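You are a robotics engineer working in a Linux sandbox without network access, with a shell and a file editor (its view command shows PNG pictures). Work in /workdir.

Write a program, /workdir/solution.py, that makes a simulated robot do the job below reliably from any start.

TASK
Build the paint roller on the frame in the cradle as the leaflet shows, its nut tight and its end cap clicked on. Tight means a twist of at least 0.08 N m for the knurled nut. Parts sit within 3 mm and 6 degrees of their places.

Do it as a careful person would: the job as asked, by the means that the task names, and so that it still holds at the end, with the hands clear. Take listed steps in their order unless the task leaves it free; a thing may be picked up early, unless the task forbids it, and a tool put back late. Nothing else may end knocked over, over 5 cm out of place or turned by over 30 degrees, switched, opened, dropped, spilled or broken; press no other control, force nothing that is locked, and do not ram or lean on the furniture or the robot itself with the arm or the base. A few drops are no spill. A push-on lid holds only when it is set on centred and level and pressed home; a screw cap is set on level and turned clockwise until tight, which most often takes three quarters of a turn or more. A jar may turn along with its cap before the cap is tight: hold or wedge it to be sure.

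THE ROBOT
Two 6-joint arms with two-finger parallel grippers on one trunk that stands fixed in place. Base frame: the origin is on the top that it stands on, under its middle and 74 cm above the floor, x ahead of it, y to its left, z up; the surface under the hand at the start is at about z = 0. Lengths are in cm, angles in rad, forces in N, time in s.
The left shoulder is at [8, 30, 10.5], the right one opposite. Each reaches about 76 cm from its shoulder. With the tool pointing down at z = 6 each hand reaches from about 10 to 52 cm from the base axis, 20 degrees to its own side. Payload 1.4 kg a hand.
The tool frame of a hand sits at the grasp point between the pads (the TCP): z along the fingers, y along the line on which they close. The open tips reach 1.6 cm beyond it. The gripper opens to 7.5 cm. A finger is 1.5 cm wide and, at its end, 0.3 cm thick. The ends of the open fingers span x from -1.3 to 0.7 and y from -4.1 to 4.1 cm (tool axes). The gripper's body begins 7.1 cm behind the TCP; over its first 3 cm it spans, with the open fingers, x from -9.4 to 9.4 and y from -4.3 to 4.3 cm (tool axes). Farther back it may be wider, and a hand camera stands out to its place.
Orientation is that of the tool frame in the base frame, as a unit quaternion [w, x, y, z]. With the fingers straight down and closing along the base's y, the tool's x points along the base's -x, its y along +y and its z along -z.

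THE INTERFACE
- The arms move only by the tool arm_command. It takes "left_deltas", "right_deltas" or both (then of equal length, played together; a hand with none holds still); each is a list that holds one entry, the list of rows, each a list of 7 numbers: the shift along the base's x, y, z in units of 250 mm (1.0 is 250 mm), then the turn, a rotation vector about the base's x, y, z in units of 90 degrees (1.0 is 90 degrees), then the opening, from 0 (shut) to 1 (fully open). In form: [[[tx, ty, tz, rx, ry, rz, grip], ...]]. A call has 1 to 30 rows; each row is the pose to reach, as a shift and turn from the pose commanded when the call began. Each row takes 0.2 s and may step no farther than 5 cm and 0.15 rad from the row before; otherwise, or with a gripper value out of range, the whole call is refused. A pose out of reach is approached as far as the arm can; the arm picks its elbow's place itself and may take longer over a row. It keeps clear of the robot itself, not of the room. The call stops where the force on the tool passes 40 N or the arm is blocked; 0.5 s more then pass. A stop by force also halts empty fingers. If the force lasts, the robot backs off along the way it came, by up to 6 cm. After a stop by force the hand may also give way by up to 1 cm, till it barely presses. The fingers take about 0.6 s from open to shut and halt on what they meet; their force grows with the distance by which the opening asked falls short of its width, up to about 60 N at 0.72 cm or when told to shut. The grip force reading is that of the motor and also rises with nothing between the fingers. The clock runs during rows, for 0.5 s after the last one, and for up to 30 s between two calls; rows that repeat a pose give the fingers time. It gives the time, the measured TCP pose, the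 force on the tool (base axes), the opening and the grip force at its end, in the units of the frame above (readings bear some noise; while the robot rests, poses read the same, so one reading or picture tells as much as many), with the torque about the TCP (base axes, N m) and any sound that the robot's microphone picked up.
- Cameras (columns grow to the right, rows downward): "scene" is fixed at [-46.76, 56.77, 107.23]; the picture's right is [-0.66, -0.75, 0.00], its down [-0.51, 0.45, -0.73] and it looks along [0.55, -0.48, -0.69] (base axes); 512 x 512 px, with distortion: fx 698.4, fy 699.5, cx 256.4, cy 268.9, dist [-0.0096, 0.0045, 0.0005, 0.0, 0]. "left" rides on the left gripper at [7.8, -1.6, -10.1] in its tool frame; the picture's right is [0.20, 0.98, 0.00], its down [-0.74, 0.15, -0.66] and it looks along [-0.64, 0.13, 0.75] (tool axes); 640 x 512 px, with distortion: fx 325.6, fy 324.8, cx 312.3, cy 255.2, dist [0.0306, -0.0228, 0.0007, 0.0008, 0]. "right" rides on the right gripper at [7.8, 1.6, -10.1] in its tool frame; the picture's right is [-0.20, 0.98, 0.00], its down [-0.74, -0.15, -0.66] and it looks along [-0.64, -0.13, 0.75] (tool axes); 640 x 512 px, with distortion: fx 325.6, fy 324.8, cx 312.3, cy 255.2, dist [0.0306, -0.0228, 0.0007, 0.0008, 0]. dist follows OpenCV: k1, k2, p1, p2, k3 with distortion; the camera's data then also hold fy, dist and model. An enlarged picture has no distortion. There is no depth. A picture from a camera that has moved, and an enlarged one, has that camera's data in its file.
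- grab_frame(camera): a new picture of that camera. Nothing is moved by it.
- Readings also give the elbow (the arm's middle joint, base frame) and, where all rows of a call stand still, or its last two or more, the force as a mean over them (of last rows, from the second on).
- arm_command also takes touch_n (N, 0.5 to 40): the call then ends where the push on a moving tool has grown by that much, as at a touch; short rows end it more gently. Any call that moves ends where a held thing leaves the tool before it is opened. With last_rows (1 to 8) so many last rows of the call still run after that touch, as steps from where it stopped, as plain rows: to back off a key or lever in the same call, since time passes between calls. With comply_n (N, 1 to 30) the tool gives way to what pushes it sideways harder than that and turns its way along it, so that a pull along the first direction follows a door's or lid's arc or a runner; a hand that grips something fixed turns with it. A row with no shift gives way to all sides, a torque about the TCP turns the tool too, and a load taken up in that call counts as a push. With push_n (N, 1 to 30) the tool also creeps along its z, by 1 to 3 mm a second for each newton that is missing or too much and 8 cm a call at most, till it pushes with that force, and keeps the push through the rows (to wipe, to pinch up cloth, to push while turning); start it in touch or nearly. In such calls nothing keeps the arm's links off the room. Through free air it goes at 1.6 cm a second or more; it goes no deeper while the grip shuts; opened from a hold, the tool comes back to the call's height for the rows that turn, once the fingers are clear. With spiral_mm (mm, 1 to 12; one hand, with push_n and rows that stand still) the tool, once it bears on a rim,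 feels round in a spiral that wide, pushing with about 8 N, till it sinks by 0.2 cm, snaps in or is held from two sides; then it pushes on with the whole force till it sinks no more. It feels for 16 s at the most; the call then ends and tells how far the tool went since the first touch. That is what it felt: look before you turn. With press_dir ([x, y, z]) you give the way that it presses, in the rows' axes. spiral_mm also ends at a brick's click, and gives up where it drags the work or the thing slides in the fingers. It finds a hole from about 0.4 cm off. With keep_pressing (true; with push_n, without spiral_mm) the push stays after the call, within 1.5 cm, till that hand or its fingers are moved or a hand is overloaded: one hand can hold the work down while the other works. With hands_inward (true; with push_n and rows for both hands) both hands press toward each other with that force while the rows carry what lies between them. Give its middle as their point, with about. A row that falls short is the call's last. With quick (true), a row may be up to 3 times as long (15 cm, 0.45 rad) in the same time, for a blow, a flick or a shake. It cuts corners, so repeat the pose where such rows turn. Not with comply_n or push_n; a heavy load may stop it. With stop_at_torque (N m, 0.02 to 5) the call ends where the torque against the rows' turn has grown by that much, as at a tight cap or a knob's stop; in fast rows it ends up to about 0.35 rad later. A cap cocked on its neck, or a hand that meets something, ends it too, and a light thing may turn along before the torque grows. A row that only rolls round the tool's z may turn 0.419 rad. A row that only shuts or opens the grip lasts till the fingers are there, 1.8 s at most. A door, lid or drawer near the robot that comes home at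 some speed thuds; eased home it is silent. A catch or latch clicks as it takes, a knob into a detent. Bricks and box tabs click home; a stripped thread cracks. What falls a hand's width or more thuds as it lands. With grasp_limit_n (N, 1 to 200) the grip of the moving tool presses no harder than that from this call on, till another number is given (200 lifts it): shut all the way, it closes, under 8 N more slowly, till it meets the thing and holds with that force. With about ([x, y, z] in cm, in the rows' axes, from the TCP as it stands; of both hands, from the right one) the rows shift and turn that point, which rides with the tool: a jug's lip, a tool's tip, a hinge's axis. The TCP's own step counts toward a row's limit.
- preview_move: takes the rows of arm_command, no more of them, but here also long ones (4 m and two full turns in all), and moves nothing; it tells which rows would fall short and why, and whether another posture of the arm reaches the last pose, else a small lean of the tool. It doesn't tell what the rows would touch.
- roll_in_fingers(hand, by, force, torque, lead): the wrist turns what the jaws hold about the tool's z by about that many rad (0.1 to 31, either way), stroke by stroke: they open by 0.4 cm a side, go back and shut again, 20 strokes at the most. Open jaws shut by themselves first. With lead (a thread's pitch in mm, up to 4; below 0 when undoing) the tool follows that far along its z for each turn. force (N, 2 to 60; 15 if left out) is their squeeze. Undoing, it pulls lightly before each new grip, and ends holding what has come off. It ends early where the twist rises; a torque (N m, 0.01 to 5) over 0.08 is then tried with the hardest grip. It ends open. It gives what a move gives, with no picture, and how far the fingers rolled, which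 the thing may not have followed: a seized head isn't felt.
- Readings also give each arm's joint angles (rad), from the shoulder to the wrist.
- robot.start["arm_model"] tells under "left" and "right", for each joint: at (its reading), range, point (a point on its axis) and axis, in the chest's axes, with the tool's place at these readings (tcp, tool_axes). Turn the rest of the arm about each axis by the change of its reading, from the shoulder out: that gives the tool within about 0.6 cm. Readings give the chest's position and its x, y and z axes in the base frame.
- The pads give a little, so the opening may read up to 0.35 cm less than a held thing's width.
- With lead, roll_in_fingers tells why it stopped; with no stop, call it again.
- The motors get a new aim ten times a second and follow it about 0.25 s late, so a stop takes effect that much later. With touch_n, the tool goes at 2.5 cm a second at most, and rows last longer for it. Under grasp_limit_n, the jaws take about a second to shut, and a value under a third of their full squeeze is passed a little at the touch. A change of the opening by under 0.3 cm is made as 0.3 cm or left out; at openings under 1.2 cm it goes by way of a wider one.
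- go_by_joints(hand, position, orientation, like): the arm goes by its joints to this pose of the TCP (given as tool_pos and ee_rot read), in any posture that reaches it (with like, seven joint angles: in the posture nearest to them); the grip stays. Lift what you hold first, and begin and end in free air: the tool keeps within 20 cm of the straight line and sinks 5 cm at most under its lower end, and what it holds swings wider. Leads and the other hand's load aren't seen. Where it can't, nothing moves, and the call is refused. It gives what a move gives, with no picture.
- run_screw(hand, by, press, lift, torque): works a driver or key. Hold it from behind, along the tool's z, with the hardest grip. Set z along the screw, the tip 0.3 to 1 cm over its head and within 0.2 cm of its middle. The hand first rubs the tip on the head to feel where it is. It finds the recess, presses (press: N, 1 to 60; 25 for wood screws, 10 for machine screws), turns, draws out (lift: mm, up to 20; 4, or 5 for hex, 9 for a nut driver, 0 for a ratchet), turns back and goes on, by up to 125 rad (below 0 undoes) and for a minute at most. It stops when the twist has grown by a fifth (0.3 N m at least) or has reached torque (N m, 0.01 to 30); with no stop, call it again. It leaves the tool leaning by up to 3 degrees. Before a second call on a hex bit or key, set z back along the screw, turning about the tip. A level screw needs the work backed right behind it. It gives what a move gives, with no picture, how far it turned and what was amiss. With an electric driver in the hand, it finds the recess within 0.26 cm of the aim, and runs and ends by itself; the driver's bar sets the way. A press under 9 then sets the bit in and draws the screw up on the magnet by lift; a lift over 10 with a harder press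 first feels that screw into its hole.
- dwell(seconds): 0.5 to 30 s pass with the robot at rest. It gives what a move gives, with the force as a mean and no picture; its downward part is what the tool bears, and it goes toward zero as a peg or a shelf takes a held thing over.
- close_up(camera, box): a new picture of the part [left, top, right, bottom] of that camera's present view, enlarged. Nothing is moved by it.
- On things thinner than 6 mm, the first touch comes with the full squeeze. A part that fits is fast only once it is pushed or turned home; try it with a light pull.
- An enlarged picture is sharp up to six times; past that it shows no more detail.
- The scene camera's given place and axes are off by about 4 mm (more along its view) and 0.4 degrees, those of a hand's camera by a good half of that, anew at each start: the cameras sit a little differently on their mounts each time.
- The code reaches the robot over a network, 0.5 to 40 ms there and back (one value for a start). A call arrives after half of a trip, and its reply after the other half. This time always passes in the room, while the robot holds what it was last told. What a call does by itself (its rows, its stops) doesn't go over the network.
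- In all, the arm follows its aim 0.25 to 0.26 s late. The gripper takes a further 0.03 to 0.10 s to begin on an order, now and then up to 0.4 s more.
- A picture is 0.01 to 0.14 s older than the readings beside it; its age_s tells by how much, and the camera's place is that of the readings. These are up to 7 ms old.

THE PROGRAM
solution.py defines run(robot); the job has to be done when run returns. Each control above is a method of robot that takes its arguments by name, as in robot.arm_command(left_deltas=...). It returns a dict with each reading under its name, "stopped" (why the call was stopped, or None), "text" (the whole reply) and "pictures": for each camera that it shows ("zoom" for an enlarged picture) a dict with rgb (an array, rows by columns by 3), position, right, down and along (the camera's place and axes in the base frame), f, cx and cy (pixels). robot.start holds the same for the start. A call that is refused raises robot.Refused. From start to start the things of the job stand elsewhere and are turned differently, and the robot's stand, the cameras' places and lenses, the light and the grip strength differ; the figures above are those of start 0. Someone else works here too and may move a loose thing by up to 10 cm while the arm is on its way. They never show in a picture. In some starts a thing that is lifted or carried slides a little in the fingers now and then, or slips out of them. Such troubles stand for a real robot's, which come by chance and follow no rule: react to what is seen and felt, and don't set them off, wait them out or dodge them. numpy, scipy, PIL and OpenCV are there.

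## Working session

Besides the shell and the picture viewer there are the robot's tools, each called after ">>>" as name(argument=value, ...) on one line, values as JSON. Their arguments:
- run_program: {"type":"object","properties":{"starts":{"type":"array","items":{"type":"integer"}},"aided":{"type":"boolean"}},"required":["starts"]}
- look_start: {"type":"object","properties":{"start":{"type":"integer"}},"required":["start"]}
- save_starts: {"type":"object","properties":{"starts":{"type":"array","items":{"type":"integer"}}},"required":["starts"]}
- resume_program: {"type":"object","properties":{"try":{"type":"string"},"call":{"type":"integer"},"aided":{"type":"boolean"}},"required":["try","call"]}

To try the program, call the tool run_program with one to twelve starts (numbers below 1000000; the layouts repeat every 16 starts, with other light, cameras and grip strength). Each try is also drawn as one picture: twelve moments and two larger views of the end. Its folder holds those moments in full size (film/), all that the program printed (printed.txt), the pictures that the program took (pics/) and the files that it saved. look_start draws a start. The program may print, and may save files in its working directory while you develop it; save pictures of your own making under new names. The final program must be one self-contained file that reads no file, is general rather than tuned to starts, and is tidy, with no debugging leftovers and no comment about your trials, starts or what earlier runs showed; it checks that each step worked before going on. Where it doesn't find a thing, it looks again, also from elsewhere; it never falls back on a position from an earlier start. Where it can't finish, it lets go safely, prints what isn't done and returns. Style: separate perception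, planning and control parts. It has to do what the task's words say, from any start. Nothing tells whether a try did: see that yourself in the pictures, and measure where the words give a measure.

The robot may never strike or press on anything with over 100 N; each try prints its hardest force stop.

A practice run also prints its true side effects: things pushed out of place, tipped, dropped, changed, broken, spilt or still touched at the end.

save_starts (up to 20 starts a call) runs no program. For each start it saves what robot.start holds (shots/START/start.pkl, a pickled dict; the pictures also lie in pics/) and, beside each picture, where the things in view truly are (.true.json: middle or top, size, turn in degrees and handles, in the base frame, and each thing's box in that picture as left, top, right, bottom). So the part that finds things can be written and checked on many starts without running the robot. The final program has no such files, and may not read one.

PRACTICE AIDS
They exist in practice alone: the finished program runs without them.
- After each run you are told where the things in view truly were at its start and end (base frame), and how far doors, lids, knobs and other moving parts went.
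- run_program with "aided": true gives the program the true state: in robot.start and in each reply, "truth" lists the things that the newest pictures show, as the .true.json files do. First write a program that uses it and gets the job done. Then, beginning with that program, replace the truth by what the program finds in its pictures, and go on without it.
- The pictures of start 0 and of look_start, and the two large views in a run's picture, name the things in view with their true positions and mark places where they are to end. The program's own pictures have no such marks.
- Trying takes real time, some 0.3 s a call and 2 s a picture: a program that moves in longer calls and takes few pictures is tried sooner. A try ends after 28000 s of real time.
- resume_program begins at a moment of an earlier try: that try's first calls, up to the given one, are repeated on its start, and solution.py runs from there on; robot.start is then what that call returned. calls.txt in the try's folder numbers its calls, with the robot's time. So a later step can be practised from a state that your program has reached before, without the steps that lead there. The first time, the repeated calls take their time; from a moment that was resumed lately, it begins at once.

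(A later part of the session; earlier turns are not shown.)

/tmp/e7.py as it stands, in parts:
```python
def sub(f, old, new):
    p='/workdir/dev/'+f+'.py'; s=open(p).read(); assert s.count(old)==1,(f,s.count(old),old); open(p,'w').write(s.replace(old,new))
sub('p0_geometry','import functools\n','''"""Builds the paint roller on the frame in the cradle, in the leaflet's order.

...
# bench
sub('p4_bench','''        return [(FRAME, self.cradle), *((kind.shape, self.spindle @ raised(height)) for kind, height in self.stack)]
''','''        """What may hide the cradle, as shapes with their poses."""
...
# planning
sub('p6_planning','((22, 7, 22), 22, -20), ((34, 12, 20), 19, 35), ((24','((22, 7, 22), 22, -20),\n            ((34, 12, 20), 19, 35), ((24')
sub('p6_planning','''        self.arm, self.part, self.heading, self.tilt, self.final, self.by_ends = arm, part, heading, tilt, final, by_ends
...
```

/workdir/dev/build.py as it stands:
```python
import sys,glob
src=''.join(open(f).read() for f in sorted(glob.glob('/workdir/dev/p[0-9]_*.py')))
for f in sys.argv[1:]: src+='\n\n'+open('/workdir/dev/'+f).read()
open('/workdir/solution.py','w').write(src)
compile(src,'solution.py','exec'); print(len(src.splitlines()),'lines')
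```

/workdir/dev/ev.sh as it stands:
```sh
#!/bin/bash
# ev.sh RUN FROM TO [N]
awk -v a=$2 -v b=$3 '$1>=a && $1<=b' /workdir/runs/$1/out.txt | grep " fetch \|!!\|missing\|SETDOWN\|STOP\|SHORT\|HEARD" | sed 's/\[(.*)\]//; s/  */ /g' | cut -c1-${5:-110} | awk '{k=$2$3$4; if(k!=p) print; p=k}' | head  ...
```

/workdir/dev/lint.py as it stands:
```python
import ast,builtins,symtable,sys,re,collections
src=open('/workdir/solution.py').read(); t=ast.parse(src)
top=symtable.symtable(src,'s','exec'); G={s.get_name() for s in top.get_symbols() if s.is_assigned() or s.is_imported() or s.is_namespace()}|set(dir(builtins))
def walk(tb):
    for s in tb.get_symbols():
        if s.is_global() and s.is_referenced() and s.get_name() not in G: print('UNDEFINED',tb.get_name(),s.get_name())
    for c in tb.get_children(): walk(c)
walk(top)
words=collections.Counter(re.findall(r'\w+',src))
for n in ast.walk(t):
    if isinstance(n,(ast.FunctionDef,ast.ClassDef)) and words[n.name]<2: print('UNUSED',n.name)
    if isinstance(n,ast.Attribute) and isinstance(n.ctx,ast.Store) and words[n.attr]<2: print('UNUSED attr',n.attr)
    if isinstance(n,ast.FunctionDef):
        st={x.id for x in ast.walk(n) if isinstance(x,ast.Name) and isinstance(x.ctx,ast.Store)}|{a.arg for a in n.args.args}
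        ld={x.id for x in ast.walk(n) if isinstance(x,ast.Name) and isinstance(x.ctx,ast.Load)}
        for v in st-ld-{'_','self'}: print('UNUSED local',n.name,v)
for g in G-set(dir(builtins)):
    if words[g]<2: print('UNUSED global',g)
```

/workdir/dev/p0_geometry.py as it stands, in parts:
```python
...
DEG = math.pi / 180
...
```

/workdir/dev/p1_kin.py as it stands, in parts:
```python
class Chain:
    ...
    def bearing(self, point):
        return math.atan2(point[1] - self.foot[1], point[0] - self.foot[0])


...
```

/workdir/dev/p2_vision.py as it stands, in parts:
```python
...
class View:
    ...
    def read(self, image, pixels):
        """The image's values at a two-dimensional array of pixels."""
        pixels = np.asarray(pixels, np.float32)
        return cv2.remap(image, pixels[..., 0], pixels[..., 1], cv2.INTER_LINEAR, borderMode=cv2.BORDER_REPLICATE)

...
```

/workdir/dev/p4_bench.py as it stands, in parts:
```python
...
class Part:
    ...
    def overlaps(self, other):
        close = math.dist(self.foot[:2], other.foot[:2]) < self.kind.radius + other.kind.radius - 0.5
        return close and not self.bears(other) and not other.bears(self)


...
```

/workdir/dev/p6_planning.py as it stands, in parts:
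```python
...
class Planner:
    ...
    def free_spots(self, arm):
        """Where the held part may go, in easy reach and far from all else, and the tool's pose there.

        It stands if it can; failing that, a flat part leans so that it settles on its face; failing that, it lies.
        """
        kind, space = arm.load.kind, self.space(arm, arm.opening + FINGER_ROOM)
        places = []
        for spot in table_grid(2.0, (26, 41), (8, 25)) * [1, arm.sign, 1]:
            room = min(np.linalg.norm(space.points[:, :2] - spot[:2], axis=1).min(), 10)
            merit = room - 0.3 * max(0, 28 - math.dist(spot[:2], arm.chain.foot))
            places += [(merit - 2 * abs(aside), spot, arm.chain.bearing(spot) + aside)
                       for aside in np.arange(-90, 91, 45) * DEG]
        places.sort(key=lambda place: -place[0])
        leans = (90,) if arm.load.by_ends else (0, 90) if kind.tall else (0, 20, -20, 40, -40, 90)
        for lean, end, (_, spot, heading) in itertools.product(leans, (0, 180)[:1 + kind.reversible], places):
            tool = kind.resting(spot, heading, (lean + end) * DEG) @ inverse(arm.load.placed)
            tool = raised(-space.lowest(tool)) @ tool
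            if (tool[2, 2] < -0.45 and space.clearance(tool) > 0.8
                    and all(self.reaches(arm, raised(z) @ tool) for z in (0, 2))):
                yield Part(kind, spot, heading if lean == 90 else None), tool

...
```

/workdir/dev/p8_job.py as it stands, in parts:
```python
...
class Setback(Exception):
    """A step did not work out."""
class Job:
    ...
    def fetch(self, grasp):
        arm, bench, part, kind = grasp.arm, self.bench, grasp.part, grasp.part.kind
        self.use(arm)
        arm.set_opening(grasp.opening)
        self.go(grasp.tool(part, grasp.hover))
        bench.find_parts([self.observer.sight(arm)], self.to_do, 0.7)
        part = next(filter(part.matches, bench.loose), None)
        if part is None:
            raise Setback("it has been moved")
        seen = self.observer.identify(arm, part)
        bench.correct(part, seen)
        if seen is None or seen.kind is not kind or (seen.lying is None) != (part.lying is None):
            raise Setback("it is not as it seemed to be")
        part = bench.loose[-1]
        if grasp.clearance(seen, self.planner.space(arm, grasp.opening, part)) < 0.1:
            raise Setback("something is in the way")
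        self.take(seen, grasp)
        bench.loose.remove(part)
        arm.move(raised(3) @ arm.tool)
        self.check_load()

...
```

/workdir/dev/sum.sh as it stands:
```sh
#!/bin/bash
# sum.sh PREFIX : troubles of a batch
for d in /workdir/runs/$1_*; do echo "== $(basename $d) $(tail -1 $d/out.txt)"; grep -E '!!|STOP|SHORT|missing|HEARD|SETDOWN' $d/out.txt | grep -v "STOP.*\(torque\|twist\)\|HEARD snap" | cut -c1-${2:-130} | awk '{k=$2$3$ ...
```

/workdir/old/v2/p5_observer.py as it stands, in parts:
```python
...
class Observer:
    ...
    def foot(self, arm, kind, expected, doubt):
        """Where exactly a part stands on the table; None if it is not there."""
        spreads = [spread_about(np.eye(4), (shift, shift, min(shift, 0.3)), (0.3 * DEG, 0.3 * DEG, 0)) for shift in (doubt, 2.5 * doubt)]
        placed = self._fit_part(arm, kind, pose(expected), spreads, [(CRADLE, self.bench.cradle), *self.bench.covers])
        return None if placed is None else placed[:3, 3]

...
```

```bash
cd /workdir && cat > /tmp/e13.py <<'E'
exec(open('/tmp/e7.py').read().split("sub('p0_geometry'")[0])
sub('p6_planning','''            merit = room - 0.3 * max(0, 28 - math.dist(spot[:2], arm.chain.foot))
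            places += [(merit - 2 * abs(aside), spot, arm.chain.bearing(spot) + aside)
                       for aside in np.arange(-90, 91, 45) * DEG]
''','''            too_near = max(0, 29 - math.dist(spot[:2], arm.chain.foot))
            best_aside = 45 * DEG if too_near else 0  # a steep grasp must not lean toward the shoulder
            places += [(room - 0.3 * too_near - 2 * abs(abs(aside) - best_aside), spot, arm.chain.bearing(spot) + aside)
                       for aside in np.arange(-90, 91, 45) * DEG]
''')
sub('p4_bench','''        close = math.dist(self.foot[:2], other.foot[:2]) < self.kind.radius + other.kind.radius - 0.5
''','''        close = math.dist(self.foot[:2], other.foot[:2]) < (self.kind.width + other.kind.width) / 2 - 0.6
''')
sub('p8_job','''        if part is None:
            raise Setback("it has been moved")
''','''        if part is None:
            bench.mistaken.append(grasp.part)
            raise Setback("it is not where it seemed to be")
''')
sub('p8_job','"it is not as it seemed to be"','"it is not what it seemed to be"')
E
python3 /tmp/e13.py;  awk 'length>120{print FILENAME": "FNR": "length}' dev/p[0-9]_*.py; grep -v "   fit" runs/036_start8/out.txt | awk '($1>=442 && $1<=462)' | cut -c1-150 | grep -v "SAVED"; bash dev/ev.sh 036_start0 566 720 8 130;  bash dev/ev.sh 036_start11 169 260 8 130; grep -v "   fit" runs/036_start0/out.txt | awk '($1>=191 && $1<=487)' | grep -v " go \|missing" | head -8 | cut -c1-150
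```

```text
442 DROP plain hub [31.9   3.13 22.13] [([32.0, 31.5, 0.7], 180)]
442  release F [ 1.  -1.   0.7] M 0.04
445  go left [23.02 39.15 21.26] miss 0.31 margin 14.22
447 fetch plain hub [31.   31.68] None [([32.0, 31.5, 0.7], 180)] left aside 30 tilt 16 
452  go left [31.15 31.57  5.07] miss 0.34 margin 43.77
454   foot plain hub [30.96 31.75  0.02] None F 0.30
456   foot plain hub [30.9  31.81  0.02] None F 1.30
458   foot plain hub [30.89 31.87 -0.04] None F 7.90
461 fetched left 3.60 [0.39 0.01 1.72] [-0.28 -0.01 -0.96]
461 RECOVERED plain hub 40
461 SETDOWN
599 !! choose_grasp there is no room to take it
719 !! mount could not mount the cage
173 missing ['cage'] col(23.9,17.2) fla(35.4,17.2) pla(22.7,-15.8) nut(30.9,-8.0) sle(45.3,16.0) end(26.0,9.9) col(35.1,-3.5)
180 missing ['cage'] fla(35.4,17.3) end(25.9,10.0) pla(22.7,-15.9) sle(45.6,16.0) col(23.9,17.2) nut(30.8,-7.9) col(35.1,-3.5)
183 missing ['cage'] fla(35.4,17.4) end(25.9,10.0) pla(22.7,-15.9) sle(45.6,16.0) nut(30.8,-7.9) col(23.9,17.2) col(35.2,-3.5)
195 missing ['cage'] sle(45.6,16.1) fla(35.4,17.4) pla(22.7,-15.9) end(25.9,10.0) col(23.9,17.2) nut(30.8,-7.9) col(35.2,-3.5)
198 missing ['cage'] fla(35.4,17.4) sle(45.5,16.1) end(25.9,10.0) col(23.9,17.2) pla(22.7,-15.9) nut(30.8,-7.9) col(35.2,-3.5)
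210 missing ['cage'] sle(45.5,16.1) fla(35.4,17.4) end(25.8,9.9) col(23.9,17.2) nut(30.8,-7.9) pla(22.7,-15.9) col(35.1,-3.6)
219 missing ['cage'] nut(30.8,-7.8) sle(45.5,16.1) fla(35.4,17.4) end(25.8,9.9) pla(22.7,-15.9) col(35.1,-3.6) col(23.8,17.1)
229 fetch cage [ 7.66 -0.82] 0.35 left aside 107 tilt -15 
191 DROP nut [24.22  1.7  22.01] [([25.7, 32.8, 1.2], 90)]
191 SAVED dropped
191  release F [1.3 2.4 1.7] M 0.02
197   spindle [-0.03 -0.1  16.39]
198 ON nut None [([25.7, 32.8, 1.2], 90)]
203   spindle [-0.04  0.   16.4 ]
204 ON nut None [([25.7, 32.8, 1.2], 90)]
208   spindle [-0.07 -0.17 16.39]
```

```bash
cd /workdir && python3 dev/build.py && python3 dev/lint.py; python3 dev/build.py log.py; mkdir -p old/v8 && cp dev/p[0-9]_*.py old/v8/
```

```text
1944 lines
2023 lines
```

>>> run_program(starts=[38,39,40,41,42,43,46], aided=true)

```text
start 38: the program ran to its end; ended at 564 s after 304 calls; force stops 0; side effects: roller collar on the floor; picture: runs/037_start38/film.png
truly, at the start (base frame, cm): spindle collar middle [45.5, 18.4, 0.5], turned 112.0 degrees; spindle collar middle [35.2, -8.8, 0.5], turned -16.0 degrees; flanged roller hub middle [32.1, 15.5, 0.9], turned -28.0 degrees; roller cage middle [25.6, 26.0, 2.4], turned 91.0 degrees; plain roller hub middle [28.1, -20.6, 0.7], turned -114.0 degrees; roller sleeve middle [16.6, 23.8, 5.1], turned -37.0 degrees; knurled nut middle [41.8, -8.9, 0.6], turned -172.0 degrees; roller end cap middle [14.9, 5.2, 0.6], turned -66.0 degrees; folded teal t-shirt middle [33.7, 42.5, 3.1], turned -89.0 degrees; folded teal t-shirt middle [34.0, 42.9, 1.0], turned -91.0 degrees; roller frame middle [36.2, 1.0, 9.3], turned 0.0 degrees; leaflet middle [64.1, -4.1, 13.3], turned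 -85.0 degrees
truly, at the end (base frame, cm): flanged roller hub middle [24.8, 1.0, 5.7], turned -77.0 degrees; roller cage middle [24.8, 1.0, 9.0], turned -15.0 degrees; plain roller hub middle [24.8, 1.1, 12.1], turned -78.0 degrees; roller sleeve middle [16.6, 23.8, 5.1], turned -37.0 degrees; knurled nut middle [41.8, -8.9, 0.6], turned -172.0 degrees; roller end cap middle [14.9, 5.2, 0.6], turned -66.0 degrees; folded teal t-shirt middle [33.7, 42.5, 3.1], turned -89.0 degrees; folded teal t-shirt middle [34.0, 42.9, 1.0], turned -91.0 degrees; roller frame middle [36.0, 1.0, 9.3], turned 0.0 degrees
Trying to mount the collar: it has slipped out.
Trying to mount the collar: there is no room to take it.
Trying to mount the collar: there is no room to take it.
Trying to mount the collar: there is no room to take it.
Trying to mount the collar: there is no room to take it.
Trying to mount the collar: there is no room to take it.
Trying to mount the collar: there is no room to take it.
Trying to mount the collar: there is no room to take it.
Trying to mount the collar: there is no room to take it.
Trying to mount the collar: there is no room to take it.
Trying to mount the collar: there is no room to take it.
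Trying to mount the collar: there is no room to take it.
Stopped: could not mount the collar.
Not done: collar, nut, sleeve, end cap

start 39: the program ran to its end; ended at 1078 s after 598 calls; force stops 0; side effects: none; picture: runs/037_start39/film.png
truly, at the start (base frame, cm): spindle collar middle [38.5, -17.6, 0.5], turned -133.0 degrees; spindle collar middle [40.1, 10.5, 0.5], turned -13.0 degrees; flanged roller hub middle [13.8, 5.9, 0.9], turned -9.0 degrees; roller cage middle [19.9, -11.2, 2.4], turned -117.0 degrees; plain roller hub middle [39.6, -10.9, 0.7], turned -58.0 degrees; roller sleeve middle [17.9, 15.9, 5.1], turned 11.0 degrees; knurled nut middle [28.2, -11.7, 0.6], turned -8.0 degrees; roller end cap middle [29.1, -22.4, 0.6], turned 113.0 degrees; folded teal t-shirt middle [33.7, 42.5, 3.1], turned -89.0 degrees; folded teal t-shirt middle [34.0, 42.9, 1.0], turned -91.0 degrees; roller frame middle [36.2, 1.0, 9.3], turned 0.0 degrees; leaflet middle [63.4, 2.4, 13.3], turned -96.0 degrees
truly, at the end (base frame, cm): flanged roller hub middle [24.9, 1.0, 5.7], turned -97.0 degrees; roller sleeve middle [24.8, 1.1, 10.3], turned -11.0 degrees; knurled nut middle [24.8, 1.3, 14.5], turned 14.0 degrees; roller end cap middle [24.8, 1.3, 16.1], turned 154.0 degrees; folded teal t-shirt middle [33.7, 42.5, 3.1], turned -89.0 degrees; folded teal t-shirt middle [34.0, 42.9, 1.0], turned -91.0 degrees; roller frame middle [36.1, 1.0, 9.3], turned -1.0 degrees
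Trying to mount the flanged hub: it has slipped out.
Trying to mount the flanged hub: it is not what it seemed to be.
The paint roller is built.

start 40: the program ran to its end; ended at 984 s after 570 calls; force stops 0; side effects: none; picture: runs/037_start40/film.png
truly, at the start (base frame, cm): spindle collar middle [27.4, -13.8, 0.5], turned 172.0 degrees; spindle collar middle [17.3, 2.8, 0.5], turned -174.0 degrees; flanged roller hub middle [28.7, 13.3, 0.9], turned -68.0 degrees; roller cage middle [20.4, -11.8, 2.4], turned -100.0 degrees; plain roller hub middle [45.6, 10.2, 0.7], turned -165.0 degrees; roller sleeve middle [41.5, 23.3, 5.1], turned -80.0 degrees; knurled nut middle [13.4, -12.0, 0.6], turned 11.0 degrees; roller end cap middle [29.2, -30.0, 0.6], turned 99.0 degrees; folded teal t-shirt middle [33.7, 42.5, 3.1], turned -89.0 degrees; folded teal t-shirt middle [34.0, 42.9, 1.0], turned -91.0 degrees; roller frame middle [36.2, 1.0, 9.3], turned 0.0 degrees; leaflet middle [62.0, -2.4, 13.3], turned -94.0 degrees
truly, at the end (base frame, cm): flanged roller hub middle [24.9, 1.0, 5.7], turned -104.0 degrees; roller sleeve middle [25.0, 1.1, 10.3], turned -126.0 degrees; knurled nut middle [24.9, 1.3, 14.5], turned 10.0 degrees; roller end cap middle [24.9, 1.3, 16.1], turned 160.0 degrees; folded teal t-shirt middle [33.7, 42.5, 3.1], turned -89.0 degrees; folded teal t-shirt middle [34.0, 42.9, 1.0], turned -91.0 degrees; roller frame middle [36.1, 1.0, 9.3], turned -1.0 degrees
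Trying to mount the plain hub: it has slipped out.
The paint roller is built.

start 41: the program ran to its end; ended at 993 s after 561 calls; force stops 0; side effects: none; picture: runs/037_start41/film.png
truly, at the start (base frame, cm): spindle collar middle [18.4, -1.5, 0.5], turned -121.0 degrees; spindle collar middle [39.4, -7.1, 0.5], turned 90.0 degrees; flanged roller hub middle [36.4, 18.2, 0.9], turned 93.0 degrees; roller cage middle [15.4, 9.5, 2.4], turned -89.0 degrees; plain roller hub middle [24.6, 15.1, 0.7], turned 35.0 degrees; roller sleeve middle [27.9, 25.7, 5.1], turned 65.0 degrees; knurled nut middle [36.7, -15.9, 0.6], turned 46.0 degrees; roller end cap middle [9.0, -5.5, 0.6], turned -175.0 degrees; folded teal t-shirt middle [33.7, 42.5, 3.1], turned -89.0 degrees; folded teal t-shirt middle [34.0, 42.9, 1.0], turned -91.0 degrees; roller frame middle [36.2, 1.0, 9.3], turned 0.0 degrees; leaflet middle [63.8, 1.1, 13.3], turned -89.0 degrees
truly, at the end (base frame, cm): roller sleeve middle [25.0, 1.1, 10.3], turned 19.0 degrees; knurled nut middle [24.9, 1.1, 14.5], turned 79.0 degrees; roller end cap middle [24.9, 1.1, 16.1], turned -161.0 degrees; folded teal t-shirt middle [33.7, 42.5, 3.1], turned -89.0 degrees; folded teal t-shirt middle [34.0, 42.9, 1.0], turned -91.0 degrees; roller frame middle [36.1, 1.0, 9.3], turned 0.0 degrees
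Trying to mount the collar: it is not where it seemed to be.
The paint roller is built.

start 42: the program ran to its end; ended at 1050 s after 596 calls; force stops 0; side effects: none; picture: runs/037_start42/film.png
truly, at the start (base frame, cm): spindle collar middle [47.6, 18.1, 0.5], turned -155.0 degrees; spindle collar middle [36.7, -10.8, 0.5], turned 10.0 degrees; flanged roller hub middle [32.8, 14.3, 0.9], turned -68.0 degrees; roller cage middle [20.8, 14.2, 2.4], turned 108.0 degrees; plain roller hub middle [25.2, -19.9, 0.7], turned 33.0 degrees; roller sleeve middle [11.6, 8.5, 5.1], turned 107.0 degrees; knurled nut middle [39.2, -6.2, 0.6], turned -10.0 degrees; roller end cap middle [13.1, -1.2, 0.6], turned -151.0 degrees; folded teal t-shirt middle [33.7, 42.5, 3.1], turned -89.0 degrees; folded teal t-shirt middle [34.0, 42.9, 1.0], turned -91.0 degrees; roller frame middle [36.2, 1.0, 9.3], turned 0.0 degrees; leaflet middle [61.7, -0.1, 13.3], turned -88.0 degrees
truly, at the end (base frame, cm): roller sleeve middle [25.0, 1.0, 10.3], turned 126.0 degrees; knurled nut middle [24.9, 0.9, 14.5], turned -57.0 degrees; roller end cap middle [24.9, 0.9, 16.1], turned -123.0 degrees; folded teal t-shirt middle [33.7, 42.5, 3.1], turned -89.0 degrees; folded teal t-shirt middle [34.0, 42.9, 1.0], turned -91.0 degrees; roller frame middle [36.2, 0.9, 9.3], turned 0.0 degrees
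Trying to mount the cage: it is not where it seemed to be.
Trying to mount the plain hub: it has slipped out.
The paint roller is built.

start 43: the program ran to its end; ended at 1124 s after 681 calls; force stops 0; side effects: none; picture: runs/037_start43/film.png
truly, at the start (base frame, cm): spindle collar middle [23.9, 17.2, 0.5], turned 154.0 degrees; spindle collar middle [36.9, -6.1, 0.5], turned -124.0 degrees; flanged roller hub middle [35.6, 17.4, 0.9], turned -84.0 degrees; roller cage middle [9.7, 0.8, 2.4], turned -134.0 degrees; plain roller hub middle [22.7, -15.8, 0.7], turned -95.0 degrees; roller sleeve middle [45.4, 16.1, 5.1], turned 138.0 degrees; knurled nut middle [30.7, -7.8, 0.6], turned -108.0 degrees; roller end cap middle [43.7, -18.3, 0.6], turned 104.0 degrees; folded teal t-shirt middle [33.7, 42.5, 3.1], turned -89.0 degrees; folded teal t-shirt middle [34.0, 42.9, 1.0], turned -91.0 degrees; roller frame middle [36.2, 1.0, 9.3], turned 0.0 degrees; leaflet middle [63.1, 5.3, 13.3], turned -86.0 degrees
truly, at the end (base frame, cm): flanged roller hub middle [24.8, 1.1, 5.7], turned -56.0 degrees; roller sleeve middle [24.9, 1.2, 10.3], turned 100.0 degrees; knurled nut middle [24.8, 1.3, 14.5], turned -53.0 degrees; roller end cap middle [24.7, 1.3, 16.1], turned 146.0 degrees; folded teal t-shirt middle [33.7, 42.5, 3.1], turned -89.0 degrees; folded teal t-shirt middle [34.0, 42.9, 1.0], turned -91.0 degrees; roller frame middle [36.0, 1.0, 9.3], turned -1.0 degrees
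The paint roller is built.

start 46: the program ran to its end; ended at 1000 s after 584 calls; force stops 0; side effects: none; picture: runs/037_start46/film.png
truly, at the start (base frame, cm): spindle collar middle [24.3, 13.0, 0.5], turned 87.0 degrees; spindle collar middle [26.8, -16.5, 0.5], turned 84.0 degrees; flanged roller hub middle [28.3, 20.2, 0.9], turned 19.0 degrees; roller cage middle [42.0, 12.4, 2.4], turned -2.0 degrees; plain roller hub middle [27.0, -9.6, 0.7], turned 70.0 degrees; roller sleeve middle [17.8, 20.0, 5.1], turned -1.0 degrees; knurled nut middle [16.9, 2.5, 0.6], turned -99.0 degrees; roller end cap middle [37.3, -16.8, 0.6], turned -27.0 degrees; folded teal t-shirt middle [33.7, 42.5, 3.1], turned -89.0 degrees; folded teal t-shirt middle [34.0, 42.9, 1.0], turned -91.0 degrees; roller frame middle [36.2, 1.0, 9.3], turned 0.0 degrees; leaflet middle [63.5, 3.1, 13.3], turned -81.0 degrees
truly, at the end (base frame, cm): flanged roller hub middle [25.0, 1.1, 5.7], turned -70.0 degrees; roller sleeve middle [24.9, 1.2, 10.3], turned -40.0 degrees; knurled nut middle [24.9, 1.3, 14.5], turned -119.0 degrees; roller end cap middle [24.9, 1.3, 16.1], turned 19.0 degrees; folded teal t-shirt middle [33.7, 42.5, 3.1], turned -89.0 degrees; folded teal t-shirt middle [34.0, 42.9, 1.0], turned -91.0 degrees; roller frame middle [36.1, 1.0, 9.3], turned -1.0 degrees
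Trying to mount the end cap: it is not where it seemed to be.
The paint roller is built.
```

```bash
cd /workdir; grep -v "   fit" runs/037_start38/out.txt | awk '$1>=205' | cut -c1-170 | grep -v "SAVED\|!! choose\|!! mount" | awk '{k=$2$3; if(k!=p) print; p=k}' | head -40; bash dev/sum.sh 037 150 6 | grep -v missing
```

```text
206   rel plain hub [-0.12  0.05 15.83] F [2.  2.6 2.3] [([24.8, 1.0, 16.5], 0)]
206 THREADED
206   rel plain hub [-0.12  0.05 15.83] F [2.  2.6 2.3] [([24.8, 1.0, 16.5], 0)]
208  release F [1.2 2.  0.5] M -0.04
213  go right [22.47 -2.99 19.8 ] miss 0.40 margin 17.27
215   spindle [-0.26  0.12 16.4 ]
216 ON plain hub -0.46 [([24.8, 1.1, 12.1], 1)]
216 ===== collar cpu 74
219  go right [ 23.05 -39.13  21.07] miss 0.16 margin 13.21
221 fetch collar [45.37 18.22] None [([45.5, 18.4, 0.5], 0), ([24.8, 1.0, 4.4], 1)] left aside 0 tilt 16 
224  go left [45.24 17.82  4.6 ] miss 0.47 margin 37.88
226   foot collar [44.96 17.97 -0.46] None F -0.10
234 fetched left 1.66 [0.36 0.01 1.75] [-0.29 -0.   -0.96]
236   HEARD thud
236   STOP stopped in row 11 (left hand): the held thing left the tool; the commanded pose is now the
236 !! go it has slipped out
236 !! thread it has slipped out
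236  release F [-0.8 -0.1 -0.8] M 0.01
239   HEARD thud, thud
239  go left [22.83 39.03 20.87] miss 0.22 margin 13.12
240   missing ['collar'] nut(41.8,-9.0) sle(16.6,23.5) end(14.9,4.9)
243  go left [22.06 26.1  20.98] miss 0.14 margin 9.26
244   missing ['collar'] nut(41.8,-9.0) sle(16.6,23.5) end(14.9,4.9)
246  go left [15.86 13.73 21.11] miss 0.32 margin 10.77
247   missing ['collar'] end(14.8,4.9) nut(41.8,-9.0) sle(16.6,23.5)
249  go left [22.04  7.05 21.84] miss 0.17 margin 12.16
250   missing ['collar'] nut(41.8,-9.1) end(14.8,4.9) sle(16.6,23.5)
252  go left [34.03 11.84 20.36] miss 0.39 margin 11.90
253   missing ['collar'] nut(41.8,-9.1) end(14.8,4.9) sle(16.6,23.5)
255  go left [23.87 36.02 20.76] miss 0.28 margin 9.75
256   missing ['collar'] nut(41.8,-9.1) sle(16.6,23.4) end(14.8,4.9)
258  go left [35.93 21.78 20.05] miss 0.23 margin 16.42
259   missing ['collar'] nut(41.8,-9.1) sle(16.5,23.4) end(14.8,4.9)
261  go left [36.11 21.97 20.04] miss 0.12 margin 12.75
262   missing ['collar'] nut(41.8,-9.1) sle(16.5,23.3) end(14.8,4.9)
264  go left [25.83 14.07 20.87] miss 0.22 margin 14.54
265   missing ['collar'] sle(16.5,23.4) nut(41.8,-9.1) end(14.8,4.9)
267  go left [22.89 38.76 20.97] miss 0.27 margin 12.05
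270  go right [ 21.99 -26.03  20.96] miss 0.12 margin 10.14
271   missing ['collar'] nut(41.8,-9.1) sle(16.6,23.4) end(14.8,4.9)
== 037_start38 304 END cpu 248
236   HEARD thud
236   STOP stopped in row 11 (left hand): the held thing left the tool; the commanded pose is now the
236 !! go it has slipped out
236 !! thread it has slipped out
239   HEARD thud, thud
== 037_start39 598 END cpu 165
101   STOP stopped in row 1 (left hand): the held thing left the tool; the commanded pose is now the 
105   HEARD thud
105   STOP stopped in row 9 (left hand): the held thing left the tool; the commanded pose is now the 
105 !! go it has slipped out
105 !! thread it has slipped out
115 !! fetch it is not what it seemed to be
== 037_start40 570 END cpu 147
189   HEARD thud
189   STOP stopped in row 10 (left hand): the held thing left the tool; the commanded pose is now the
189 !! go it has slipped out
189 !! thread it has slipped out
== 037_start41 561 END cpu 149
225 !! fetch it is not where it seemed to be
== 037_start42 596 END cpu 154
137 !! fetch it is not where it seemed to be
195   HEARD thud
195   STOP stopped in row 8 (right hand): the held thing left the tool; the commanded pose is now the
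195 !! go it has slipped out
195 !! thread it has slipped out
== 037_start43 681 END cpu 165
383   SHORT ["right hand out of reach, approached as far as the arm can: row 1 (row 1: the arm can't take that pose from this posture; short by 0.0 cm
== 037_start46 584 END cpu 136
535 !! fetch it is not where it seemed to be
```

View /workdir/runs/037_start38/film.png

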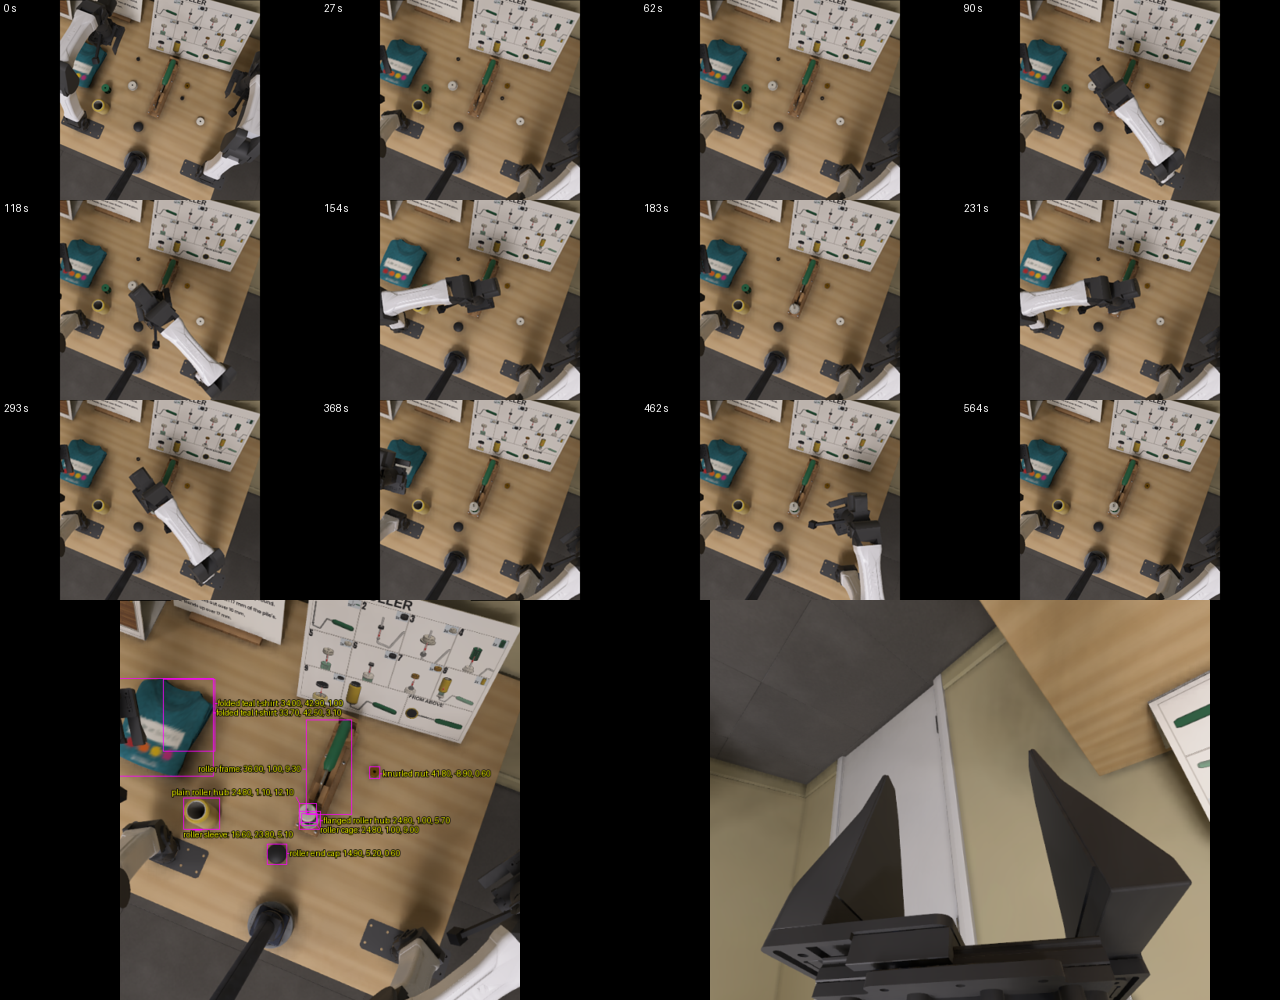

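```bash
cd /workdir && cat dev/p8_job.py
```

```text
# ======================================================================================
# The job
# ======================================================================================

class Setback(Exception):
    """A step did not work out."""


class Job:
    ABOVE_SPINDLE = 19.5
    TIGHT = 0.25
    PROBES = [(0, 0), (0.15, 0), (-0.15, 0), (0, 0), (0.3, 0), (-0.3, 0), (0.05, 0.15), (0.05, -0.15)]

    def __init__(self, robot):
        self.link, self.bench = Link(robot), Bench()
        self.arms = [Arm(self.link, side) for side in ("left", "right")]
        self.observer, self.planner = Observer(self.link, self.bench), Planner(self.bench, self.arms)
        self.to_do, self.left_at_spindle = list(ORDER), False

    def build(self):
        if self.bench.leaflet is None:
            self.survey()
        while self.to_do:
            kind = self.to_do[0]
            self.mount(kind)
            if kind is NUT:
                self.persist(self.tighten, "tighten the nut")
            if kind is CAP:
                self.persist(self.click_on, "click the end cap on")
            self.bench.stack.append((kind, self.planner.seat(kind)))
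            self.to_do.pop(0)

    def persist(self, step, aim):
        for _ in range(4):
            try:
                return step()
            except Setback as setback:
                print(f"Trying to {aim}: {setback}.")
                self.recover()
        raise Setback(f"could not {aim}")

    def clear_hands(self):
        self.recover()
        self.park()

    # ---- Getting about

    def route(self, target):
        """A free path to a pose, which the robot allows; None if there is none."""
        arm = self.arm
        if not self.planner.reaches(arm, target, -15 * DEG):
            return None
        goal = arm.angles_toward(target, margin=3 * DEG)
        return next(filter(arm.allowed, self.planner.space(arm, arm.opening).routes(goal)), None)

    def go(self, target, path=None):
        arm, path = self.arm, path or self.route(target)
        if path is None:
            raise Setback("there is no free way")
        if arm.follow(path):
            raise Setback("it has slipped out" if arm.load and not arm.laden else "the arm was stopped on its way")
        arm.settle(arm.tool_at(path[-1]), 0.5)
        if arm.miss(arm.tool_at(path[-1])) > 1.5:
            raise Setback("the arm fell short")

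    def park(self):
        target = self.planner.lookout(self.arm, *PARK)
        if self.arm.miss(target) > 3:
            self.go(target)

    def use(self, arm):
        """Only one arm works at a time; the other waits at its side."""
        if arm is not self.arm:
            self.park()
            self.arm = arm

    def tour(self, lookouts):
        """Takes each arm in turn, its fingers open, to the lookouts."""
        for arm in sorted(self.arms, key=lambda arm: arm is not self.arm):
            self.use(arm)
            arm.set_opening(FULL_OPENING)
            for lookout in lookouts:
                try:
                    self.go(self.planner.lookout(arm, *lookout))
                except Setback:
                    continue
                yield arm

    # ---- Finding things

    def survey(self):
        """Finds the cradle, best by the scene camera, and then all the rest as it lies to that."""
        observer, bench = self.observer, self.bench
        first, shots = observer.scene(), []
        bench.find_cradle(first)
        for arm in self.arms:
            observer.calibrate(arm)
            self.use(arm)
        for lookouts in (LOOKOUTS, FURTHER_LOOKOUTS):
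            for arm in self.tour(lookouts):
                shots.append((arm, arm.angles, observer.picture(arm)))
                if bench.cradle is None:
                    bench.find_cradle(observer.scene())
            for _, _, view in shots if bench.cradle is None else []:
                bench.find_cradle(view)
            if bench.cradle is not None:
                break
        else:
            raise Setback("the cradle is not to be seen")
        bench.register(first)
        views = [first, observer.scene(), *(observer.anchor(*shot) for shot in shots)]
        bench.find_clutter(views)
        bench.find_leaflet(views)
        bench.find_parts(views, self.to_do, 0.3)

    def find(self, kind):
        """A loose part of this kind.  While any part is missing in the scene, one lookout after another is tried."""
        self.park()
        views, tour = [self.observer.scene()], self.tour(LOOKOUTS + FURTHER_LOOKOUTS)
        self.bench.find_leaflet(views)
        while self.bench.find_parts(views, self.to_do, 0.7):
            arm = next(tour, None)
            if arm is None:
                self.bench.find_parts(views, self.to_do, 0.3)
                break
            views.append(self.observer.sight(arm))
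        self.park()
        if not self.bench.loose_of(kind):
            raise Setback("it is not to be seen")
        return self.bench.loose_of(kind)[0]

    # ---- Bringing a part onto the spindle

    def mount(self, kind):
        tried = []
        for _ in range(12):
            try:
                self.recover()
                if self.left_at_spindle and self.is_on(kind):
                    return
                grasp = self.choose_grasp(self.find(kind), tried)
                tried.append(grasp)
                self.fetch(grasp)
                if grasp.part.kind.upright is not grasp.part.kind:
                    self.turn_over()
                elif grasp.part.kind is kind and grasp.final:
                    self.thread()
                    self.let_down()
            except Setback as setback:
                print(f"Trying to mount the {kind.name}: {setback}.")
        raise Setback(f"could not mount the {kind.name}")

    def choose_grasp(self, part, tried):
        """The best grasp that the arm is allowed, also if the part turns out to be a little nearer."""
        refused = []
        for grasp in self.planner.grasps(part, tried):
            arm, slant = grasp.arm, (grasp.arm, grasp.part, grasp.heading, grasp.tilt)
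            nearer = pose(turn(arm.chain.bearing(grasp.part.foot) * EZ) @ -EX)
            tools = [shift @ grasp.tool(grasp.part, distance)
                     for shift in (np.eye(4), nearer) for distance in (grasp.hover, 0)]
            if slant not in refused and arm.allowed([arm.angles_toward(tool) for tool in tools]):
                return grasp
            refused.append(slant)
        raise Setback("there is no room to take it")

    def fetch(self, grasp):
        arm, bench, part, kind = grasp.arm, self.bench, grasp.part, grasp.part.kind
        self.use(arm)
        arm.set_opening(grasp.opening)
        self.go(grasp.tool(part, grasp.hover))
        bench.find_parts([self.observer.sight(arm)], self.to_do, 0.7)
        part = next(filter(part.matches, bench.loose), None)
        if part is None:
            bench.mistaken.append(grasp.part)
            raise Setback("it is not where it seemed to be")
        seen = self.observer.identify(arm, part)
        bench.correct(part, seen)
        if seen is None or seen.kind is not kind or (seen.lying is None) != (part.lying is None):
            raise Setback("it is not what it seemed to be")
        part = bench.loose[-1]
        if grasp.clearance(seen, self.planner.space(arm, grasp.opening, part)) < 0.1:
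            raise Setback("something is in the way")
        self.take(seen, grasp)
        bench.loose.remove(part)
        arm.move(raised(3) @ arm.tool)
        self.check_load()

    def take(self, part, grasp):
        """Brings the fingers down around a part, correcting by sight, and closes them."""
        arm = self.arm
        arm.settle(grasp.tool(part, grasp.hover), 0.4)
        for height in (0.6, 0, 0, 0):
            arm.lower_to(raised(height) @ grasp.tool(part))
            part = self.observer.locate(arm, part)
            if part is None:
                raise Setback("it has gone from under the hand")
            if arm.miss(grasp.tool(part)) < 0.2 or arm.push > 9:
                break
        load = grasp.load(part, arm.tool)
        if arm.miss(grasp.tool(part)) > 0.6 or not arm.close_on(load.width, part.kind.squeeze):
            arm.release(load.width)
            raise Setback("the fingers missed it")
        arm.load = load

    def turn_over(self):
        """The other hand takes a part that was upside down by its other end."""
        giver, taker = sorted(self.arms, key=lambda arm: arm is not self.arm)
        kind, plan = giver.load.kind.upright, self.planner.handover(giver, taker)
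        if plan is None:
            raise Setback("the hands find no way to turn it over")
        (tool, placed), grip = plan, inverse(hold(kind, HANDOVER_TILT))
        self.go(tool)
        self.check_load()
        self.arm = taker
        try:
            taker.set_opening(FULL_OPENING)
            self.go(placed @ raised(7) @ grip)
            for back, doubt in ((3, 1.0), (1.2, 0.4), (0, 0.2), (0, 0.2)):
                placed = self.observer.offered(taker, kind, placed, doubt)
                if placed is None:
                    raise Setback("it is not to be seen in the other hand")
                taker.move(placed @ raised(back) @ grip, 0.6)
            if not taker.close_on(kind.width, kind.squeeze):
                raise Setback("the other hand missed it")
        except Setback:
            taker.release(kind.width)
            taker.back_off()
            self.use(giver)
            raise
        taker.load = Load(kind, inverse(grip))
        giver.release(giver.load.width)
        giver.back_off()
        self.arm = giver
        self.use(taker)
        self.check_load()

    def check_load(self):
        if not self.arm.laden:
            raise Setback("it has slipped out")
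        if not self.observer.check_load(self.arm):
            raise Setback("it is askew in the fingers")

    def over(self, height, offset=(0, 0)):
        return self.planner.on_spindle(self.arm, self.arm.load.placed, height, offset=offset)

    def position_of_load(self):
        """Where the held part's underside is, from the spindle's foot: outward, sideways and up."""
        placed = self.arm.load.placed
        return (inverse(self.over(0) @ placed) @ self.arm.tool @ placed)[:3, 3]

    def thread(self):
        """Sets the part over the tip and lowers it a little, till it goes on instead of resting there."""
        arm, observer, kind = self.arm, self.observer, self.arm.load.kind
        entry, viewing = kind.entry, SPINDLE_TIP + min(kind.radius + 0.6, 2.8)
        self.go(self.over(viewing))
        for offset in np.add(self.PROBES, (kind.bias, 0)):
            observer.sight(arm)
            observer.check_spindle(arm, kind, arm.tool @ arm.load.placed)
            self.check_load()
            if not self.planner.reaches(arm, self.over(SPINDLE_TIP + 1.2), 0):
                raise Setback("it has turned in the fingers")
            arm.settle(self.over(viewing), 0.6)
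            for _ in range(3):
                arm.lower_to(self.over(entry + 0.5, offset))
                observer.sight(arm)
                if math.dist(self.position_of_load()[:2], offset) < 0.22:
                    break
            arm.lower_to(self.over(entry + 0.5, offset), 1.1)
            observer.sight(arm)
            self.check_load()
            if self.position_of_load()[2] < entry - 0.3:
                return
            arm.move(self.over(viewing))
        raise Setback("it would not go over the spindle")

    def let_down(self):
        arm, kind = self.arm, self.arm.load.kind
        goal = self.planner.release_height(arm, self.planner.seat(kind) + kind.proud + 0.2)
        for _ in range(8):
            height = self.position_of_load()[2]
            if height < goal + 0.35 or not arm.laden:
                break
            arm.move(self.over(max(height - 2.5, goal)), 0.5, touch_n=10)
        self.let_go()

    def is_on(self, kind):
        """Whether a part has come to rest on the spindle where it should."""
        arm, rest = self.arm, self.planner.seat(kind) + kind.proud
        arm.set_opening(FULL_OPENING)
        for aside in np.array([0, -25, 25]) * DEG:
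            self.go(self.planner.spindle_lookout(arm, aside))
            self.observer.sight(arm)
            height = self.observer.height_on_spindle(arm, kind, rest)
            found = height is not None and -0.5 < height - rest < 0.9
            if found:
                break
        self.left_at_spindle = False
        return found

    def recover(self):
        """Leaves the working hand empty and above everything; a held part goes back to the table."""
        arm = self.arm
        if arm.laden:
            if self.at_spindle():
                arm.rise_to(arm.tool[2, 3] + SPINDLE_TIP + 1.5 - self.position_of_load()[2])
            self.set_down()
        if arm.load:
            self.let_go()
        arm.rise_to(self.ABOVE_SPINDLE if self.at_spindle() else 13)

    def let_go(self):
        self.left_at_spindle = self.at_spindle()
        self.arm.release(self.arm.load.width)

    def at_spindle(self):
        return math.dist(self.arm.tool[:2, 3], self.bench.spindle[:2, 3]) < 3.5

    def set_down(self):
        """Lowers the held part onto a free spot or, failing that, to where it came from."""
        arm = self.arm
        spots = itertools.islice(self.planner.free_spots(arm), 40)
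        for part, tool in itertools.chain(spots, filter(None, [arm.load.origin])):
            above = raised(2) @ tool
            path = arm.allowed([arm.angles_toward(above), arm.angles_toward(tool)]) and self.route(above)
            if path:
                self.go(above, path)
                self.observer.sight(arm)
                arm.lower_to(tool, 0.15)
                self.bench.loose.append(part)
                return
        raise Setback("there is no room to put it down")

    # ---- The nut and the cap

    def tighten(self):
        """Turns the nut down stroke by stroke; where it resists, small steps tell whether it is tight."""
        arm, planner = self.arm, self.planner
        placed, height = hold(NUT, planner.least_tilt(arm, NUT)), planner.seat(NUT) + 0.2
        end, start = planner.sweep(arm, placed, height)
        arm.set_opening(NUT.width + FINGER_ROOM)
        self.go(planner.on_spindle(arm, placed, SPINDLE_TIP + 1))
        self.observer.sight(arm)
        arm.lower_to(planner.on_spindle(arm, placed, height))
        resisted = False
        for stroke in range(45):
            self.take_nut(placed, height, start, look=stroke % 4 == 0 or resisted)
            if resisted:
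                for angle in start - np.arange(1, 10) * 6 * DEG:
                    arm.move(planner.on_spindle(arm, placed, height - 0.1, angle))
                    if arm.torque > self.TIGHT:
                        arm.release(NUT.width)
                        return
                resisted = False
            else:
                stopped = arm.follow(planner.swing(arm, placed, height - 0.2, start, end), stop_at_torque=0.07)
                resisted = bool(stopped) or arm.torque > 0.13
            arm.release(NUT.width)
        raise Setback("the nut would not get tight")

    def take_nut(self, placed, height, angle, look):
        arm, planner = self.arm, self.planner
        now = untwist(inverse(planner.on_spindle(arm, placed, height) @ placed) @ arm.tool @ placed)[5]
        arm.follow(planner.swing(arm, placed, height, now, angle))
        if look:
            self.observer.sight(arm)
        arm.settle(planner.on_spindle(arm, placed, height, angle), 0.25)
        if not arm.close_on(NUT.width, NUT.squeeze):
            arm.release(NUT.width)
            raise Setback("the fingers missed the nut")

    def click_on(self):
        """Presses on the cap's middle with shut fingers until it is heard to snap."""
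        arm, link = self.arm, self.link
        top = carry(self.bench.spindle, (self.planner.seat(CAP) + CAP.proud + CAP.height) * EZ)
        target = fingertip_pose(top, arm.chain.bearing(top), self.planner.least_tilt(arm, CAP))
        arm.set_opening(0)
        self.go(raised(2) @ target)
        for _ in range(2):
            arm.lower_to(raised(0.4) @ target)
            self.observer.sight(arm)
        arm.press(target, 33, lambda: link.heard("snap"))
        if not link.heard("snap"):
            raise Setback("it did not click")


def run(robot):
    job = Job(robot)
    for step in (job.build, job.clear_hands):
        try:
            step()
        except Exception as trouble:
            print(f"Stopped: {trouble}.")
    print("Not done: " + ", ".join(kind.name for kind in job.to_do) if job.to_do else "The paint roller is built.")
```

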